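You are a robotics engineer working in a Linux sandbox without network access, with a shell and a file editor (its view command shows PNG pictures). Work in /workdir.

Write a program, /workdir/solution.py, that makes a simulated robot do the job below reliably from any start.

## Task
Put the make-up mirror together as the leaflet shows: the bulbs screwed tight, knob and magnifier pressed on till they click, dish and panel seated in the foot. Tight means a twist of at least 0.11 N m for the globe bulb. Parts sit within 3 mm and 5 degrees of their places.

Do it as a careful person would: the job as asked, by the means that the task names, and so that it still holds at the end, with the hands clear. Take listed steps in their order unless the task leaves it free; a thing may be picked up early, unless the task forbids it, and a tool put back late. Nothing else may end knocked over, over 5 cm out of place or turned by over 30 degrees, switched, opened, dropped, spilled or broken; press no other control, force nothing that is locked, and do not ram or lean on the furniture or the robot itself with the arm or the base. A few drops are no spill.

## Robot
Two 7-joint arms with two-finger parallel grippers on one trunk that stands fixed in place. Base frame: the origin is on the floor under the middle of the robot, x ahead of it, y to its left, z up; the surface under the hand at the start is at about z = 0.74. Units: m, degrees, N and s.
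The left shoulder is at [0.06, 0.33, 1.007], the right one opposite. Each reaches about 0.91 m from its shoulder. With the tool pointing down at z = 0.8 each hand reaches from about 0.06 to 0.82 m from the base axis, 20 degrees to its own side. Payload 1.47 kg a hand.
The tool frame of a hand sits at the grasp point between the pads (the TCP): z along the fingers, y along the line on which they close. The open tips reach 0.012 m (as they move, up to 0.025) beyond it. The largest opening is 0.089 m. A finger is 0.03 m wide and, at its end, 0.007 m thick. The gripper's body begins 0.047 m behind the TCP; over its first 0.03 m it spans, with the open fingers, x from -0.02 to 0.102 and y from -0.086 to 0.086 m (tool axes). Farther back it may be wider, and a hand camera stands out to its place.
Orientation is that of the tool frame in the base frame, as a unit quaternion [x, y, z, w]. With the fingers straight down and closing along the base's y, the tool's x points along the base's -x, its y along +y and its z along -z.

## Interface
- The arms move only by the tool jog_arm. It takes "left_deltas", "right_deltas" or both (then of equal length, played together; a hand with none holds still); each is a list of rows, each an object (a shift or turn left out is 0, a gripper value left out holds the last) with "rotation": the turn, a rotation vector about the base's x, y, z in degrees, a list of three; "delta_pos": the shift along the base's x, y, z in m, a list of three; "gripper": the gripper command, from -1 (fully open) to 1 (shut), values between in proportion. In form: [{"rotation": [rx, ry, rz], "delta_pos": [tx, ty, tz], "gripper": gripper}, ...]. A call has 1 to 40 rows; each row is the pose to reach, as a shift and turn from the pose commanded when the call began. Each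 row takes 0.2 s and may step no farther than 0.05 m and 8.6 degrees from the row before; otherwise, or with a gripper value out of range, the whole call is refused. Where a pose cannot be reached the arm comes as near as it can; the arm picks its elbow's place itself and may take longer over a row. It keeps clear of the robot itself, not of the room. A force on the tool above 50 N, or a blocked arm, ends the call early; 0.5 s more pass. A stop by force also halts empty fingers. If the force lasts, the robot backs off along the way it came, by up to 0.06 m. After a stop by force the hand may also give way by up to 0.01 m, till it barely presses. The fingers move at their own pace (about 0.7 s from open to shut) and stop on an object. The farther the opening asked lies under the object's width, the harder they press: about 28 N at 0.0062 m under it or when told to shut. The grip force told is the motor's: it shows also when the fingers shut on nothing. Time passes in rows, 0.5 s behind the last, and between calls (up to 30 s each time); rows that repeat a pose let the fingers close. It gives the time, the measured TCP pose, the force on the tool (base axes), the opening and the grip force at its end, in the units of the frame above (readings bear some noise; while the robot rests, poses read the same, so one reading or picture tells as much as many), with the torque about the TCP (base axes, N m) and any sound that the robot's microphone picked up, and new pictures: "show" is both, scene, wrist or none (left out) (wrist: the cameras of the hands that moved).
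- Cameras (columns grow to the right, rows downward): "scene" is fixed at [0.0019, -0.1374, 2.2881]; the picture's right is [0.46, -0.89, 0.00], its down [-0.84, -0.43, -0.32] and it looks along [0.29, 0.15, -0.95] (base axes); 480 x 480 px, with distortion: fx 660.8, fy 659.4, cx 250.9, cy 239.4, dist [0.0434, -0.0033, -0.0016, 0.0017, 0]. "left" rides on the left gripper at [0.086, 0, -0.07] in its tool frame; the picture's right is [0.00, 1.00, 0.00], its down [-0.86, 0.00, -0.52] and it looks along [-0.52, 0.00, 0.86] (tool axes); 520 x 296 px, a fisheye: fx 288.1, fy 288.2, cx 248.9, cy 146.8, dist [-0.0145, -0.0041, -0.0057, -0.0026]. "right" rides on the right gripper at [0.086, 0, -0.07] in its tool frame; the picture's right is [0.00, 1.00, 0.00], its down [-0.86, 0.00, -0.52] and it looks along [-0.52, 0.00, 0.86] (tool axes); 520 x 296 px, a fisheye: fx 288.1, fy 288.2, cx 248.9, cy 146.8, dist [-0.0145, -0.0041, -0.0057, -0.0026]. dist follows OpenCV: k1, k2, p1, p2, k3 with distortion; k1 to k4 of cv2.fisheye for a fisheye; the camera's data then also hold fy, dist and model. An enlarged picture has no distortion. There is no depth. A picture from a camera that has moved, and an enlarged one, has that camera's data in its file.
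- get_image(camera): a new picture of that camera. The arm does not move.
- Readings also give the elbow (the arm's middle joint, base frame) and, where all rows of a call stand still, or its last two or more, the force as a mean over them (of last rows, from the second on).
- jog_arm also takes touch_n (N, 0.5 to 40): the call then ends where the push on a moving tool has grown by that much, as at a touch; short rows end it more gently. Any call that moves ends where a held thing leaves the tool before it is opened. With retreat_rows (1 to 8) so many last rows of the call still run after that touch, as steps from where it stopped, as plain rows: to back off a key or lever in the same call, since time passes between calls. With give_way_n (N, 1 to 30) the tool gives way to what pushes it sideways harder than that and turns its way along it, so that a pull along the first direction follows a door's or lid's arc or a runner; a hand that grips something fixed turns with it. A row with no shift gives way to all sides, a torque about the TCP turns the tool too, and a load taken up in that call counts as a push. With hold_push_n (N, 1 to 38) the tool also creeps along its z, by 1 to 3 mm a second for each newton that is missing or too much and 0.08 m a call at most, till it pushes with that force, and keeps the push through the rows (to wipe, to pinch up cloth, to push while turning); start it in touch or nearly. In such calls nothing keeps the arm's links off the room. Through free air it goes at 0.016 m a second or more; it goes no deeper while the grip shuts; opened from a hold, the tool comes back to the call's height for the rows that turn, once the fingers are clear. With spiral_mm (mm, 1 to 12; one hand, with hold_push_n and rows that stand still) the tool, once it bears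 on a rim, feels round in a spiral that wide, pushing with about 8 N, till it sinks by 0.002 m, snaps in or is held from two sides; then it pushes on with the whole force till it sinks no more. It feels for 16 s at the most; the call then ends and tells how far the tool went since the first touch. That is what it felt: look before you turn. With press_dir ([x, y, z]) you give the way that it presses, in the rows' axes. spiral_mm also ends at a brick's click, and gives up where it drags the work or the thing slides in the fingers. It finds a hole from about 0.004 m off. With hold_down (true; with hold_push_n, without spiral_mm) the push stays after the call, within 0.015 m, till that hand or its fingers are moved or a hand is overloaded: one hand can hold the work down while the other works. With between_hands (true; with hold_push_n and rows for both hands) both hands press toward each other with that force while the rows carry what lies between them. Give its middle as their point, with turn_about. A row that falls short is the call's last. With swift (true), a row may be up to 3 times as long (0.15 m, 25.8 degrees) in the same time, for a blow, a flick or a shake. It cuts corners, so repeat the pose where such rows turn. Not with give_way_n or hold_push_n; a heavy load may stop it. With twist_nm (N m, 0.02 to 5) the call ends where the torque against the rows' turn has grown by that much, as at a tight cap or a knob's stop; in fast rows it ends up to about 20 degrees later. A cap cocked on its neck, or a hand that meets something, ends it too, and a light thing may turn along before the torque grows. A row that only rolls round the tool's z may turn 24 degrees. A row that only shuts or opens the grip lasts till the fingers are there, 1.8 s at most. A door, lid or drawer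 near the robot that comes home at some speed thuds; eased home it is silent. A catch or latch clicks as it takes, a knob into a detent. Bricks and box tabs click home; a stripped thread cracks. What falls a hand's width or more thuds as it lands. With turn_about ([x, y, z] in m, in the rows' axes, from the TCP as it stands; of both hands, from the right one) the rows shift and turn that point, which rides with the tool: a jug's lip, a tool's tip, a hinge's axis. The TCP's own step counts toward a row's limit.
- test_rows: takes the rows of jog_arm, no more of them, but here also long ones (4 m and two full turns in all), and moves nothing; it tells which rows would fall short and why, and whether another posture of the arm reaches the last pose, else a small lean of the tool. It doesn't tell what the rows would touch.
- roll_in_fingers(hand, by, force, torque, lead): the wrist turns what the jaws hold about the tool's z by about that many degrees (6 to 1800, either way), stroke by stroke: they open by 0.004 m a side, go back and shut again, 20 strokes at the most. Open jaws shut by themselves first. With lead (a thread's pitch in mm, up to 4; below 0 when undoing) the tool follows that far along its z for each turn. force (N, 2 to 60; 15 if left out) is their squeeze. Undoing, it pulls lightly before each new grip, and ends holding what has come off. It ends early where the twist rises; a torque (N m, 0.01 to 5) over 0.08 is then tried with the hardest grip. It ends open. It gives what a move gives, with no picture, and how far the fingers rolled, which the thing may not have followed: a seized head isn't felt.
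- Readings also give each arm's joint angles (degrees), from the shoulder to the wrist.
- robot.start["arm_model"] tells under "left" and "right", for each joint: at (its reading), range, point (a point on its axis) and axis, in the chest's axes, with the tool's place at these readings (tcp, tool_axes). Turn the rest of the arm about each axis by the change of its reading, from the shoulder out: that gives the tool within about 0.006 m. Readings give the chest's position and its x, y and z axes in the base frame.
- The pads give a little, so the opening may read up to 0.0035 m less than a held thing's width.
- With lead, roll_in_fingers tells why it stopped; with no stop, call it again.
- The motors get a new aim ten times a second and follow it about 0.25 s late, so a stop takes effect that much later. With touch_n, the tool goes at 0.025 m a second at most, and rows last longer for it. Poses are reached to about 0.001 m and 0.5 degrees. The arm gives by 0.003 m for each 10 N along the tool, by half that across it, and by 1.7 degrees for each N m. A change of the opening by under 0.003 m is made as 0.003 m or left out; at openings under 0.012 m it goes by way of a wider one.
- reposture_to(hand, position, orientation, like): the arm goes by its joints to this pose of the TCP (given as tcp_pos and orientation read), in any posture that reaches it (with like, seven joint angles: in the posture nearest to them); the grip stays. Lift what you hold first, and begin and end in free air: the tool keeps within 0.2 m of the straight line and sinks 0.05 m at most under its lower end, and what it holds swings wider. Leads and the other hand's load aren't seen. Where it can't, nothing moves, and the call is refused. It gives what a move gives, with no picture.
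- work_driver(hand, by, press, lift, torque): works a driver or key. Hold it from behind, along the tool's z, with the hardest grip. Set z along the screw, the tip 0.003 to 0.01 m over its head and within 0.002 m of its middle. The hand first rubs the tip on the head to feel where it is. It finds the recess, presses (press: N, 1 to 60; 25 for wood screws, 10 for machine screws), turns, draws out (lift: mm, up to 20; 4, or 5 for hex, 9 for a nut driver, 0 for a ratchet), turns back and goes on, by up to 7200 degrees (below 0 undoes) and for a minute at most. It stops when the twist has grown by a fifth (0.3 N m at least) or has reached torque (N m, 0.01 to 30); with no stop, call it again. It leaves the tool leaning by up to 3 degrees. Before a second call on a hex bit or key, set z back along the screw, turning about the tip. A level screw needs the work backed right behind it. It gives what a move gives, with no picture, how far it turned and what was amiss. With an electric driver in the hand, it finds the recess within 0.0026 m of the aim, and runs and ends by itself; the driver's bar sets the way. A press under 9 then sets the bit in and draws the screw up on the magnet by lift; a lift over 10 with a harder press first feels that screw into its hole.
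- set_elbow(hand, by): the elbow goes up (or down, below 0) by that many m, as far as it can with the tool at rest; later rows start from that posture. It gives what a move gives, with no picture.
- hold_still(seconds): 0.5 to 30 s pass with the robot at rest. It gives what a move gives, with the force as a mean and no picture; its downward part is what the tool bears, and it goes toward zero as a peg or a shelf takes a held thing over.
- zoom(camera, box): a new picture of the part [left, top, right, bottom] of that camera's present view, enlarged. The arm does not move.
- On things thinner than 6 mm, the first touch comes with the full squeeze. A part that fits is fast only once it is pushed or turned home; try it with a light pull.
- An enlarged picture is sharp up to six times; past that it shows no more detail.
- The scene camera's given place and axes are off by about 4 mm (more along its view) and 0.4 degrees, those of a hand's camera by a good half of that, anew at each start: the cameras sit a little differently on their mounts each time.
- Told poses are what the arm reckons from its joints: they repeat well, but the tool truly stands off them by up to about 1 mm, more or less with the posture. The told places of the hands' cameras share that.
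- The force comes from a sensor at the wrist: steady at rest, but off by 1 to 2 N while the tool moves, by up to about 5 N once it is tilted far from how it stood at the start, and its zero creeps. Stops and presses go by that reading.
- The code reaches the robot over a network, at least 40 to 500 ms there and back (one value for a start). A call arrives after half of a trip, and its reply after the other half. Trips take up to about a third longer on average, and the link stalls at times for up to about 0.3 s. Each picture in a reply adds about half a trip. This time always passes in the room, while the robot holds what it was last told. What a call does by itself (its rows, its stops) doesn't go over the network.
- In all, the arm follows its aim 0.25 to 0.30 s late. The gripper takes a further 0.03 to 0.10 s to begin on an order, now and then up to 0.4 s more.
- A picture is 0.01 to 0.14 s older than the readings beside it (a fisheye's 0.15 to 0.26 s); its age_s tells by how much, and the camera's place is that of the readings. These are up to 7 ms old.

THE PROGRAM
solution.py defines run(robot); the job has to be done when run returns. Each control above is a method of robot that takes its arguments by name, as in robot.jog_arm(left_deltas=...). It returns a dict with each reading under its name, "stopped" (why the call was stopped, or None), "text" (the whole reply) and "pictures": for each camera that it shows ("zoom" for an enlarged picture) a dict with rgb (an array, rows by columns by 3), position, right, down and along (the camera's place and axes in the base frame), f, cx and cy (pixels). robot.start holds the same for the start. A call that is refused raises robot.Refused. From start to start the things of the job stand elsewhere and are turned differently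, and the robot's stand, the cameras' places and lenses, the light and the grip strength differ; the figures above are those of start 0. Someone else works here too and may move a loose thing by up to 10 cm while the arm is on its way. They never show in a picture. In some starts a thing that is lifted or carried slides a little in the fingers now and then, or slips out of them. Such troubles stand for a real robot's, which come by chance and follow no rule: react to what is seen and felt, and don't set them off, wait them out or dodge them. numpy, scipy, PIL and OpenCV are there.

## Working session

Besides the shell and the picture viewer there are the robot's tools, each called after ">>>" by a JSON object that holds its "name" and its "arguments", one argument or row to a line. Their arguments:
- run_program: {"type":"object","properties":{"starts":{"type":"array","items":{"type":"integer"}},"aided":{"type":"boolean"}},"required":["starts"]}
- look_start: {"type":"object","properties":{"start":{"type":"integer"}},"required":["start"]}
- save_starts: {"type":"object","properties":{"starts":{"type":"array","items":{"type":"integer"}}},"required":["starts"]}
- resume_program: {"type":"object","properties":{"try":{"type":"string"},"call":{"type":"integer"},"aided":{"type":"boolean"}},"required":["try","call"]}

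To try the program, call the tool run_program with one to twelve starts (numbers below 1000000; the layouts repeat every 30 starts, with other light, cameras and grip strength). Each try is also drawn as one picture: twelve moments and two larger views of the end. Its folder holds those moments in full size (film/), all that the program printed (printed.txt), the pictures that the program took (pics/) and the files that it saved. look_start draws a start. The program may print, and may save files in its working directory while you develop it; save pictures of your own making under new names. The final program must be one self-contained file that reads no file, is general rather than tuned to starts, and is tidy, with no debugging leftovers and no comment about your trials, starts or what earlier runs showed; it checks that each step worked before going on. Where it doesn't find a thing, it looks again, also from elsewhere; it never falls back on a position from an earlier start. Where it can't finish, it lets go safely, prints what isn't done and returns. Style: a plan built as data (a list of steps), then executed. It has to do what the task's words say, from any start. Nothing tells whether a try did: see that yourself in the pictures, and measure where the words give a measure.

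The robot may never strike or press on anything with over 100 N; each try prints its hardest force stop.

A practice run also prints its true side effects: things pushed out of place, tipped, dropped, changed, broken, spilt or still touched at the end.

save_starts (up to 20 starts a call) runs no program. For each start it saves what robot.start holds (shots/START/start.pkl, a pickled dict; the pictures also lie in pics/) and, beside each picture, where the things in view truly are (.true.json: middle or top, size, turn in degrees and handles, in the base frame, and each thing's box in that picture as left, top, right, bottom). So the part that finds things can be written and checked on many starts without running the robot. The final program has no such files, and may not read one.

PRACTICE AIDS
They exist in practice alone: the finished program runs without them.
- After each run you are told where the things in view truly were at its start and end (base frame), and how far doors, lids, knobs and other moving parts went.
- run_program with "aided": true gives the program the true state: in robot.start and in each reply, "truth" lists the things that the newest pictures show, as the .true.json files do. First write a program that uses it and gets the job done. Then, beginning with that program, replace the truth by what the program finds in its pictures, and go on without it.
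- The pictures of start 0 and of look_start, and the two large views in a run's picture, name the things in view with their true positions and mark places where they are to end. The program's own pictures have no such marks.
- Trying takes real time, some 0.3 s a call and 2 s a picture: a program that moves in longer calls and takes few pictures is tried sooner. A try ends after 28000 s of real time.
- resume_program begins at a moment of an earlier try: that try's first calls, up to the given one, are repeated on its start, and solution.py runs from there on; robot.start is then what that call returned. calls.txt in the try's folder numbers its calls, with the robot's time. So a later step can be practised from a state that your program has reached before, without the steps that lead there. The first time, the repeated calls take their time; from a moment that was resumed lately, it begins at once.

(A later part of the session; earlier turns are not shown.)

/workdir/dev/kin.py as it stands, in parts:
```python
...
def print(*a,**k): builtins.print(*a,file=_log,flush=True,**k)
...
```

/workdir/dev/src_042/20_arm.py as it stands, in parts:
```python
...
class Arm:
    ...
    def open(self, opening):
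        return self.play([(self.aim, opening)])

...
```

>>> {"name": "run_program", "arguments": {
  "starts": [53,55,58,63,50,51,52,54,56,57,59,42]
}}

```text
start 53: the program ran to its end; ended at 1604 s after 991 calls; force stops 0; side effects: none; picture: runs/042_start53/film.png
truly, at the start (base frame, m): mirror foot middle [0.448, 0.122, 0.762], turned 9.0 degrees; mirror panel middle [0.4, 0.36, 0.782], turned -80.0 degrees; pink ring dish middle [0.463, -0.179, 0.756], turned -161.0 degrees; globe bulb middle [0.386, -0.053, 0.771], turned 90.0 degrees; globe bulb middle [0.448, -0.053, 0.771], turned 90.0 degrees; globe bulb middle [0.51, -0.053, 0.771], turned 90.0 degrees; globe bulb middle [0.417, -0.274, 0.756], turned -131.0 degrees; globe bulb middle [0.385, -0.11, 0.771], turned -163.0 degrees; globe bulb middle [0.515, -0.246, 0.76], turned -100.0 degrees; dimmer knob middle [0.37, -0.181, 0.752], turned 90.0 degrees; round magnifier middle [0.59, -0.199, 0.747], turned 40.0 degrees; blue parts tray middle [0.448, -0.125, 0.749], turned -90.0 degrees
truly, at the end (base frame, m): mirror foot middle [0.57, 0.134, 0.762], turned -88.0 degrees; mirror panel middle [0.58, 0.134, 0.882], turned -88.0 degrees; pink ring dish middle [0.539, 0.168, 0.78], turned -88.0 degrees; globe bulb middle [0.557, 0.22, 0.896], turned 92.0 degrees; globe bulb middle [0.563, 0.048, 0.976], turned 92.0 degrees; globe bulb middle [0.557, 0.22, 0.976], turned 92.0 degrees; globe bulb middle [0.557, 0.22, 0.816], turned -88.0 degrees; globe bulb middle [0.563, 0.048, 0.896], turned -88.0 degrees; globe bulb middle [0.563, 0.048, 0.816], turned 92.0 degrees; dimmer knob middle [0.541, 0.097, 0.785], turned 122.0 degrees; round magnifier middle [0.568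, 0.108, 0.826], turned 92.0 degrees; foam mirror rest middle [0.414, 0.364, 0.755], turned -79.0 degrees; blue parts tray middle [0.448, -0.123, 0.749], turned -90.0 degrees
stand the foot facing the robot: the foot is not where it was
screw in bulb 2: the bulb's thread does not take
The mirror is put together.

start 55: the program ran to its end; ended at 1902 s after 1050 calls; force stops 0; side effects: none; picture: runs/042_start55/film.png
truly, at the start (base frame, m): mirror foot middle [0.537, 0.123, 0.762], turned 155.0 degrees; mirror panel middle [0.505, 0.404, 0.782], turned -100.0 degrees; pink ring dish middle [0.626, -0.113, 0.752], turned -37.0 degrees; globe bulb middle [0.417, -0.05, 0.771], turned 90.0 degrees; globe bulb middle [0.479, -0.051, 0.771], turned 90.0 degrees; globe bulb middle [0.541, -0.051, 0.771], turned 90.0 degrees; globe bulb middle [0.462, -0.183, 0.76], turned 139.0 degrees; globe bulb middle [0.645, -0.26, 0.756], turned 64.0 degrees; globe bulb middle [0.54, -0.152, 0.76], turned 83.0 degrees; dimmer knob middle [0.4, -0.178, 0.752], turned 90.0 degrees; round magnifier middle [0.467, -0.258, 0.747], turned -172.0 degrees; blue parts tray middle [0.478, -0.123, 0.749], turned -90.0 degrees; foam mirror rest middle [0.518, 0.401, 0.755], turned -100.0 degrees; mirror leaflet middle [0.819, 0.123, 0.873], turned -77.0 degrees
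truly, at the end (base frame, m): mirror foot middle [0.428, 0.167, 0.762], turned -70.0 degrees; mirror panel middle [0.438, 0.171, 0.882], turned -70.0 degrees; pink ring dish middle [0.387, 0.19, 0.78], turned -70.0 degrees; globe bulb middle [0.39, 0.245, 0.976], turned 110.0 degrees; globe bulb middle [0.39, 0.245, 0.896], turned 110.0 degrees; globe bulb middle [0.449, 0.083, 0.976], turned 110.0 degrees; globe bulb middle [0.449, 0.083, 0.896], turned -70.0 degrees; globe bulb middle [0.39, 0.245, 0.816], turned -70.0 degrees; globe bulb middle [0.449, 0.083, 0.816], turned -70.0 degrees; dimmer knob middle [0.412, 0.123, 0.785], turned 109.0 degrees; round magnifier middle [0.435, 0.142, 0.826], turned -70.0 degrees; foam mirror rest middle [0.519, 0.402, 0.755], turned -99.0 degrees; blue parts tray middle [0.477, -0.121, 0.749], turned -90.0 degrees
screw in bulb 3: the bulb's thread does not take
The mirror is put together.

start 58: the program ran to its end; ended at 1788 s after 941 calls; force stops 0; side effects: none; picture: runs/042_start58/film.png
truly, at the start (base frame, m): mirror foot middle [0.409, 0.135, 0.762], turned 132.0 degrees; mirror panel middle [0.454, 0.43, 0.782], turned -110.0 degrees; pink ring dish middle [0.466, -0.321, 0.752], turned 71.0 degrees; globe bulb middle [0.386, -0.053, 0.771], turned 90.0 degrees; globe bulb middle [0.448, -0.053, 0.771], turned 90.0 degrees; globe bulb middle [0.51, -0.053, 0.771], turned 90.0 degrees; globe bulb middle [0.386, -0.11, 0.771], turned 90.0 degrees; globe bulb middle [0.588, -0.234, 0.754], turned -16.0 degrees; globe bulb middle [0.544, -0.117, 0.763], turned 117.0 degrees; dimmer knob middle [0.37, -0.181, 0.752], turned 90.0 degrees; round magnifier middle [0.506, -0.193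, 0.751], turned -93.0 degrees; blue parts tray middle [0.448, -0.125, 0.749], turned -90.0 degrees; mirror leaflet middle [0.764, 0.177, 0.873], turned -93.0 degrees; foam mirror rest middle [0.467, 0.426, 0.755], turned -110.0 degrees
truly, at the end (base frame, m): mirror foot middle [0.566, 0.151, 0.762], turned -88.0 degrees; mirror panel middle [0.577, 0.152, 0.882], turned -88.0 degrees; pink ring dish middle [0.535, 0.185, 0.78], turned 92.0 degrees; globe bulb middle [0.561, 0.065, 0.976], turned 92.0 degrees; globe bulb middle [0.553, 0.237, 0.896], turned 92.0 degrees; globe bulb middle [0.553, 0.237, 0.976], turned 92.0 degrees; globe bulb middle [0.561, 0.065, 0.896], turned 92.0 degrees; globe bulb middle [0.553, 0.237, 0.816], turned 92.0 degrees; globe bulb middle [0.561, 0.065, 0.816], turned 92.0 degrees; dimmer knob middle [0.538, 0.114, 0.785], turned 122.0 degrees; round magnifier middle [0.565, 0.126, 0.826], turned 92.0 degrees; foam mirror rest middle [0.468, 0.427, 0.755], turned -110.0 degrees; blue parts tray middle [0.448, -0.124, 0.749], turned -90.0 degrees
The mirror is put together.

start 63: the program ran to its end; ended at 1473 s after 950 calls; force stops 0; side effects: none; picture: runs/042_start63/film.png
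truly, at the start (base frame, m): mirror foot middle [0.46, 0.117, 0.762], turned -130.0 degrees; mirror panel middle [0.535, 0.366, 0.782], turned -87.0 degrees; pink ring dish middle [0.607, -0.258, 0.752], turned -158.0 degrees; globe bulb middle [0.436, -0.053, 0.771], turned 90.0 degrees; globe bulb middle [0.498, -0.053, 0.771], turned 90.0 degrees; globe bulb middle [0.56, -0.053, 0.771], turned 90.0 degrees; globe bulb middle [0.637, -0.18, 0.756], turned 96.0 degrees; globe bulb middle [0.568, -0.153, 0.76], turned 158.0 degrees; globe bulb middle [0.47, -0.183, 0.76], turned -8.0 degrees; dimmer knob middle [0.42, -0.181, 0.752], turned 90.0 degrees; round magnifier middle [0.48, -0.296, 0.747], turned 15.0 degrees; blue parts tray middle [0.498, -0.125, 0.749], turned -90.0 degrees; foam mirror rest middle [0.549, 0.367, 0.755], turned -87.0 degrees; mirror leaflet middle [0.82, 0.1, 0.873], turned -98.0 degrees
truly, at the end (base frame, m): mirror foot middle [0.536, 0.136, 0.762], turned -89.0 degrees; mirror panel middle [0.547, 0.136, 0.882], turned -89.0 degrees; pink ring dish middle [0.505, 0.17, 0.78], turned -89.0 degrees; globe bulb middle [0.525, 0.222, 0.976], turned 91.0 degrees; globe bulb middle [0.529, 0.05, 0.976], turned 91.0 degrees; globe bulb middle [0.525, 0.222, 0.896], turned 91.0 degrees; globe bulb middle [0.529, 0.05, 0.816], turned 91.0 degrees; globe bulb middle [0.529, 0.05, 0.896], turned -89.0 degrees; globe bulb middle [0.525, 0.222, 0.816], turned -89.0 degrees; dimmer knob middle [0.507, 0.099, 0.785], turned 120.0 degrees; round magnifier middle [0.534, 0.11, 0.826], turned 91.0 degrees; blue parts tray middle [0.498, -0.124, 0.749], turned -90.0 degrees; foam mirror rest middle [0.549, 0.368, 0.755], turned -87.0 degrees
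The mirror is put together.

start 50: the program ran to its end; ended at 1581 s after 959 calls; force stops 0; side effects: none; picture: runs/042_start50/film.png
truly, at the start (base frame, m): mirror foot middle [0.463, 0.176, 0.762], turned -179.0 degrees; mirror panel middle [0.426, 0.41, 0.782], turned -81.0 degrees; pink ring dish middle [0.43, -0.17, 0.756], turned 6.0 degrees; globe bulb middle [0.366, -0.048, 0.771], turned 96.0 degrees; globe bulb middle [0.428, -0.041, 0.771], turned 96.0 degrees; globe bulb middle [0.489, -0.034, 0.771], turned 96.0 degrees; globe bulb middle [0.497, -0.321, 0.756], turned -20.0 degrees; globe bulb middle [0.598, -0.168, 0.754], turned 11.0 degrees; globe bulb middle [0.402, -0.308, 0.756], turned 170.0 degrees; dimmer knob middle [0.365, -0.177, 0.752], turned 96.0 degrees; round magnifier middle [0.508, -0.161, 0.751], turned 96.0 degrees; blue parts tray middle [0.436, -0.113, 0.749], turned -84.0 degrees; mirror leaflet middle [0.783, 0.154, 0.873], turned -77.0 degrees; foam mirror rest middle [0.44, 0.412, 0.755], turned -81.0 degrees
truly, at the end (base frame, m): mirror foot middle [0.577, 0.153, 0.762], turned -89.0 degrees; mirror panel middle [0.587, 0.154, 0.882], turned -89.0 degrees; pink ring dish middle [0.546, 0.188, 0.78], turned 91.0 degrees; globe bulb middle [0.567, 0.239, 0.896], turned 91.0 degrees; globe bulb middle [0.569, 0.067, 0.976], turned 91.0 degrees; globe bulb middle [0.567, 0.239, 0.976], turned 91.0 degrees; globe bulb middle [0.569, 0.067, 0.816], turned 91.0 degrees; globe bulb middle [0.569, 0.067, 0.896], turned -89.0 degrees; globe bulb middle [0.567, 0.239, 0.816], turned 91.0 degrees; dimmer knob middle [0.548, 0.117, 0.785], turned 128.0 degrees; round magnifier middle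 [0.575, 0.127, 0.826], turned -89.0 degrees; foam mirror rest middle [0.44, 0.412, 0.755], turned -81.0 degrees; blue parts tray middle [0.434, -0.113, 0.749], turned -84.0 degrees
stand the foot facing the robot: the foot is not where it was
The mirror is put together.

start 51: the program ran to its end; ended at 1960 s after 1056 calls; force stops 0; side effects: none; picture: runs/042_start51/film.png
truly, at the start (base frame, m): mirror foot middle [0.442, 0.113, 0.762], turned 2.0 degrees; mirror panel middle [0.362, 0.419, 0.782], turned -82.0 degrees; pink ring dish middle [0.384, -0.315, 0.752], turned 88.0 degrees; globe bulb middle [0.336, -0.053, 0.771], turned 90.0 degrees; globe bulb middle [0.398, -0.053, 0.771], turned 90.0 degrees; globe bulb middle [0.46, -0.053, 0.771], turned 90.0 degrees; globe bulb middle [0.543, -0.213, 0.756], turned -96.0 degrees; globe bulb middle [0.475, -0.247, 0.754], turned -35.0 degrees; globe bulb middle [0.537, -0.078, 0.754], turned 29.0 degrees; dimmer knob middle [0.32, -0.181, 0.752], turned 90.0 degrees; round magnifier middle [0.464, -0.181, 0.751], turned 90.0 degrees; blue parts tray middle [0.398, -0.125, 0.749], turned -90.0 degrees; mirror leaflet middle [0.738, 0.155, 0.873], turned -75.0 degrees
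truly, at the end (base frame, m): mirror foot middle [0.538, 0.16, 0.762], turned -78.0 degrees; mirror panel middle [0.548, 0.163, 0.882], turned -78.0 degrees; pink ring dish middle [0.501, 0.189, 0.78], turned 102.0 degrees; globe bulb middle [0.546, 0.075, 0.976], turned 102.0 degrees; globe bulb middle [0.51, 0.243, 0.976], turned 102.0 degrees; globe bulb middle [0.51, 0.243, 0.896], turned 102.0 degrees; globe bulb middle [0.51, 0.243, 0.816], turned 102.0 degrees; globe bulb middle [0.546, 0.075, 0.816], turned 102.0 degrees; globe bulb middle [0.546, 0.075, 0.896], turned -78.0 degrees; dimmer knob middle [0.516, 0.119, 0.785], turned 133.0 degrees; round magnifier middle [0.54, 0.135, 0.826], turned -78.0 degrees; foam mirror rest middle [0.376, 0.422, 0.755], turned -83.0 degrees; blue parts tray middle [0.397, -0.125, 0.749], turned -90.0 degrees
screw in bulb 4: the bulb's thread does not take
screw in bulb 5: the bulb lies otherwise than it did
screw in bulb 5: the bulb lies otherwise than it did
put the magnifier on its peg: the magnifier is not where it was
The mirror is put together.

start 52: the program ran to its end; ended at 1661 s after 919 calls; force stops 0; side effects: none; picture: runs/042_start52/film.png
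truly, at the start (base frame, m): mirror foot middle [0.424, 0.137, 0.762], turned 29.0 degrees; mirror panel middle [0.414, 0.415, 0.782], turned -74.0 degrees; pink ring dish middle [0.495, -0.322, 0.752], turned -119.0 degrees; globe bulb middle [0.386, -0.053, 0.771], turned 90.0 degrees; globe bulb middle [0.448, -0.053, 0.771], turned 90.0 degrees; globe bulb middle [0.51, -0.053, 0.771], turned 90.0 degrees; globe bulb middle [0.636, -0.173, 0.757], turned 178.0 degrees; globe bulb middle [0.586, -0.253, 0.756], turned 86.0 degrees; globe bulb middle [0.448, -0.11, 0.771], turned 73.0 degrees; dimmer knob middle [0.37, -0.181, 0.752], turned 90.0 degrees; round magnifier middle [0.514, -0.181, 0.751], turned 90.0 degrees; blue parts tray middle [0.448, -0.125, 0.749], turned -90.0 degrees
truly, at the end (base frame, m): mirror foot middle [0.554, 0.178, 0.762], turned -78.0 degrees; mirror panel middle [0.564, 0.181, 0.882], turned -78.0 degrees; pink ring dish middle [0.517, 0.207, 0.78], turned -79.0 degrees; globe bulb middle [0.562, 0.093, 0.976], turned 102.0 degrees; globe bulb middle [0.527, 0.261, 0.896], turned 102.0 degrees; globe bulb middle [0.527, 0.261, 0.976], turned 102.0 degrees; globe bulb middle [0.527, 0.261, 0.816], turned 102.0 degrees; globe bulb middle [0.562, 0.093, 0.816], turned -78.0 degrees; globe bulb middle [0.562, 0.093, 0.896], turned 102.0 degrees; dimmer knob middle [0.532, 0.137, 0.785], turned 110.0 degrees; round magnifier middle [0.556, 0.153, 0.826], turned -78.0 degrees; foam mirror rest middle [0.427, 0.42, 0.755], turned -74.0 degrees; blue parts tray middle [0.448, -0.125, 0.749], turned -90.0 degrees
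seat the panel: the panel does not go into its slot
The mirror is put together.

start 54: the program ran to its end; ended at 1450 s after 925 calls; force stops 0; side effects: none; picture: runs/042_start54/film.png
truly, at the start (base frame, m): mirror foot middle [0.507, 0.129, 0.762], turned 176.0 degrees; mirror panel middle [0.475, 0.423, 0.782], turned -85.0 degrees; pink ring dish middle [0.438, -0.177, 0.756], turned -92.0 degrees; globe bulb middle [0.381, -0.059, 0.771], turned 87.0 degrees; globe bulb middle [0.443, -0.062, 0.771], turned 87.0 degrees; globe bulb middle [0.505, -0.066, 0.771], turned 87.0 degrees; globe bulb middle [0.583, -0.212, 0.756], turned 127.0 degrees; globe bulb middle [0.511, -0.285, 0.754], turned -102.0 degrees; globe bulb middle [0.502, -0.123, 0.771], turned 87.0 degrees; dimmer knob middle [0.358, -0.186, 0.752], turned 87.0 degrees; round magnifier middle [0.502, -0.194, 0.751], turned 87.0 degrees; blue parts tray middle [0.439, -0.134, 0.749], turned -93.0 degrees; foam mirror rest middle [0.489, 0.424, 0.755], turned -85.0 degrees; mirror leaflet middle [0.786, 0.121, 0.873], turned -100.0 degrees
truly, at the end (base frame, m): mirror foot middle [0.575, 0.134, 0.762], turned -88.0 degrees; mirror panel middle [0.586, 0.135, 0.882], turned -88.0 degrees; pink ring dish middle [0.544, 0.169, 0.78], turned -89.0 degrees; globe bulb middle [0.564, 0.22, 0.976], turned 92.0 degrees; globe bulb middle [0.568, 0.048, 0.976], turned 92.0 degrees; globe bulb middle [0.564, 0.22, 0.896], turned 92.0 degrees; globe bulb middle [0.564, 0.22, 0.816], turned -88.0 degrees; globe bulb middle [0.568, 0.048, 0.816], turned -88.0 degrees; globe bulb middle [0.568, 0.048, 0.896], turned 92.0 degrees; dimmer knob middle [0.546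, 0.097, 0.785], turned 116.0 degrees; round magnifier middle [0.573, 0.108, 0.826], turned 92.0 degrees; foam mirror rest middle [0.488, 0.426, 0.755], turned -85.0 degrees; blue parts tray middle [0.439, -0.134, 0.749], turned -93.0 degrees
The mirror is put together.

start 56: the program ran to its end; ended at 1634 s after 951 calls; force stops 0; side effects: none; picture: runs/042_start56/film.png
truly, at the start (base frame, m): mirror foot middle [0.369, 0.117, 0.762], turned 43.0 degrees; mirror panel middle [0.441, 0.395, 0.782], turned -95.0 degrees; pink ring dish middle [0.405, -0.186, 0.756], turned -33.0 degrees; globe bulb middle [0.336, -0.053, 0.771], turned 90.0 degrees; globe bulb middle [0.398, -0.053, 0.771], turned 90.0 degrees; globe bulb middle [0.46, -0.053, 0.771], turned 90.0 degrees; globe bulb middle [0.477, -0.186, 0.76], turned -174.0 degrees; globe bulb middle [0.538, -0.198, 0.756], turned -33.0 degrees; globe bulb middle [0.53, -0.269, 0.756], turned -39.0 degrees; dimmer knob middle [0.32, -0.181, 0.752], turned 90.0 degrees; round magnifier middle [0.398, -0.312, 0.747], turned -138.0 degrees; blue parts tray middle [0.398, -0.125, 0.749], turned -90.0 degrees; mirror leaflet middle [0.744, 0.11, 0.873], turned -89.0 degrees; foam mirror rest middle [0.454, 0.394, 0.755], turned -95.0 degrees
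truly, at the end (base frame, m): mirror foot middle [0.56, 0.135, 0.762], turned -89.0 degrees; mirror panel middle [0.571, 0.136, 0.882], turned -89.0 degrees; pink ring dish middle [0.529, 0.171, 0.78], turned -89.0 degrees; globe bulb middle [0.553, 0.05, 0.976], turned 91.0 degrees; globe bulb middle [0.549, 0.221, 0.896], turned 91.0 degrees; globe bulb middle [0.549, 0.221, 0.976], turned 91.0 degrees; globe bulb middle [0.553, 0.05, 0.896], turned -89.0 degrees; globe bulb middle [0.549, 0.221, 0.816], turned 91.0 degrees; globe bulb middle [0.553, 0.05, 0.816], turned -89.0 degrees; dimmer knob middle [0.531, 0.099, 0.785], turned 121.0 degrees; round magnifier middle [0.558, 0.11, 0.826], turned -89.0 degrees; foam mirror rest middle [0.455, 0.395, 0.755], turned -95.0 degrees; blue parts tray middle [0.398, -0.125, 0.749], turned -90.0 degrees
The mirror is put together.

start 57: the program ran to its end; ended at 1790 s after 1030 calls; force stops 0; side effects: none; picture: runs/042_start57/film.png
truly, at the start (base frame, m): mirror foot middle [0.445, 0.095, 0.762], turned -2.0 degrees; mirror panel middle [0.439, 0.323, 0.782], turned -73.0 degrees; pink ring dish middle [0.594, -0.295, 0.752], turned 51.0 degrees; globe bulb middle [0.344, -0.124, 0.771], turned 96.0 degrees; globe bulb middle [0.405, -0.117, 0.771], turned 96.0 degrees; globe bulb middle [0.467, -0.11, 0.771], turned 96.0 degrees; globe bulb middle [0.407, -0.334, 0.754], turned -77.0 degrees; globe bulb middle [0.583, -0.147, 0.756], turned -121.0 degrees; globe bulb middle [0.487, -0.333, 0.754], turned -32.0 degrees; dimmer knob middle [0.342, -0.253, 0.752], turned 96.0 degrees; round magnifier middle [0.467, -0.216, 0.751], turned 59.0 degrees; mirror leaflet middle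 [0.779, 0.146, 0.873], turned -74.0 degrees; blue parts tray middle [0.413, -0.189, 0.749], turned -84.0 degrees; foam mirror rest middle [0.452, 0.328, 0.755], turned -73.0 degrees
truly, at the end (base frame, m): mirror foot middle [0.555, 0.069, 0.762], turned -88.0 degrees; mirror panel middle [0.565, 0.07, 0.882], turned -88.0 degrees; pink ring dish middle [0.523, 0.104, 0.78], turned 92.0 degrees; globe bulb middle [0.542, 0.155, 0.896], turned 92.0 degrees; globe bulb middle [0.548, -0.017, 0.976], turned 92.0 degrees; globe bulb middle [0.542, 0.155, 0.976], turned 92.0 degrees; globe bulb middle [0.548, -0.017, 0.816], turned 92.0 degrees; globe bulb middle [0.548, -0.017, 0.896], turned -88.0 degrees; globe bulb middle [0.542, 0.155, 0.816], turned -88.0 degrees; dimmer knob middle [0.526, 0.032, 0.785], turned 100.0 degrees; round magnifier middle [0.553, 0.043, 0.826], turned 92.0 degrees; blue parts tray middle [0.417, -0.189, 0.749], turned -84.0 degrees; foam mirror rest middle [0.452, 0.328, 0.755], turned -73.0 degrees
screw in bulb 5: the bulb is not where it was
put the magnifier on its peg: the magnifier is not where it was
The mirror is put together.

start 59: the program ran to its end; ended at 1545 s after 981 calls; force stops 0; side effects: none; picture: runs/042_start59/film.png
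truly, at the start (base frame, m): mirror foot middle [0.606, 0.115, 0.762], turned -97.0 degrees; mirror panel middle [0.5, 0.378, 0.782], turned -93.0 degrees; pink ring dish middle [0.688, -0.088, 0.752], turned -93.0 degrees; globe bulb middle [0.469, -0.058, 0.771], turned 94.0 degrees; globe bulb middle [0.531, -0.054, 0.771], turned 94.0 degrees; globe bulb middle [0.592, -0.05, 0.771], turned 94.0 degrees; globe bulb middle [0.496, -0.147, 0.761], turned -158.0 degrees; globe bulb middle [0.609, -0.142, 0.76], turned 111.0 degrees; globe bulb middle [0.528, -0.253, 0.754], turned -126.0 degrees; dimmer knob middle [0.461, -0.187, 0.752], turned 94.0 degrees; round magnifier middle [0.693, -0.255, 0.747], turned 127.0 degrees; blue parts tray middle [0.535, -0.126, 0.749], turned -86.0 degrees; foam mirror rest middle [0.514, 0.378, 0.755], turned -93.0 degrees
truly, at the end (base frame, m): mirror foot middle [0.559, 0.144, 0.762], turned -88.0 degrees; mirror panel middle [0.57, 0.144, 0.882], turned -88.0 degrees; pink ring dish middle [0.528, 0.178, 0.78], turned -88.0 degrees; globe bulb middle [0.547, 0.23, 0.896], turned 92.0 degrees; globe bulb middle [0.553, 0.058, 0.976], turned 92.0 degrees; globe bulb middle [0.547, 0.23, 0.976], turned 92.0 degrees; globe bulb middle [0.553, 0.058, 0.896], turned 92.0 degrees; globe bulb middle [0.553, 0.058, 0.816], turned 92.0 degrees; globe bulb middle [0.547, 0.23, 0.816], turned 92.0 degrees; dimmer knob middle [0.53, 0.107, 0.785], turned 124.0 degrees; round magnifier middle [0.557, 0.118, 0.826], turned -88.0 degrees; foam mirror rest middle [0.514, 0.378, 0.755], turned -93.0 degrees; blue parts tray middle [0.536, -0.126, 0.749], turned -86.0 degrees
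The mirror is put together.

start 42: the program ran to its end; ended at 1676 s after 967 calls; force stops 0; side effects: none; picture: runs/042_start42/film.png
truly, at the start (base frame, m): mirror foot middle [0.549, 0.16, 0.762], turned 159.0 degrees; mirror panel middle [0.529, 0.42, 0.782], turned -82.0 degrees; pink ring dish middle [0.497, -0.299, 0.752], turned -116.0 degrees; globe bulb middle [0.473, -0.046, 0.771], turned 91.0 degrees; globe bulb middle [0.535, -0.045, 0.771], turned 91.0 degrees; globe bulb middle [0.597, -0.044, 0.771], turned 91.0 degrees; globe bulb middle [0.474, -0.103, 0.771], turned 91.0 degrees; globe bulb middle [0.691, -0.17, 0.756], turned -45.0 degrees; globe bulb middle [0.587, -0.17, 0.76], turned -179.0 degrees; dimmer knob middle [0.459, -0.174, 0.752], turned 91.0 degrees; round magnifier middle [0.574, -0.278, 0.747], turned 114.0 degrees; blue parts tray middle [0.536, -0.117, 0.749], turned -89.0 degrees
truly, at the end (base frame, m): mirror foot middle [0.497, 0.173, 0.762], turned -69.0 degrees; mirror panel middle [0.506, 0.177, 0.882], turned -69.0 degrees; pink ring dish middle [0.456, 0.195, 0.78], turned -69.0 degrees; globe bulb middle [0.457, 0.25, 0.896], turned 111.0 degrees; globe bulb middle [0.519, 0.089, 0.976], turned 111.0 degrees; globe bulb middle [0.457, 0.25, 0.976], turned -69.0 degrees; globe bulb middle [0.519, 0.089, 0.896], turned 111.0 degrees; globe bulb middle [0.457, 0.25, 0.816], turned 111.0 degrees; globe bulb middle [0.519, 0.09, 0.816], turned 111.0 degrees; dimmer knob middle [0.482, 0.128, 0.785], turned 114.0 degrees; round magnifier middle [0.503, 0.148, 0.826], turned -69.0 degrees; foam mirror rest middle [0.542, 0.423, 0.755], turned -82.0 degrees; blue parts tray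 middle [0.537, -0.117, 0.749], turned -89.0 degrees
The mirror is put together.
```

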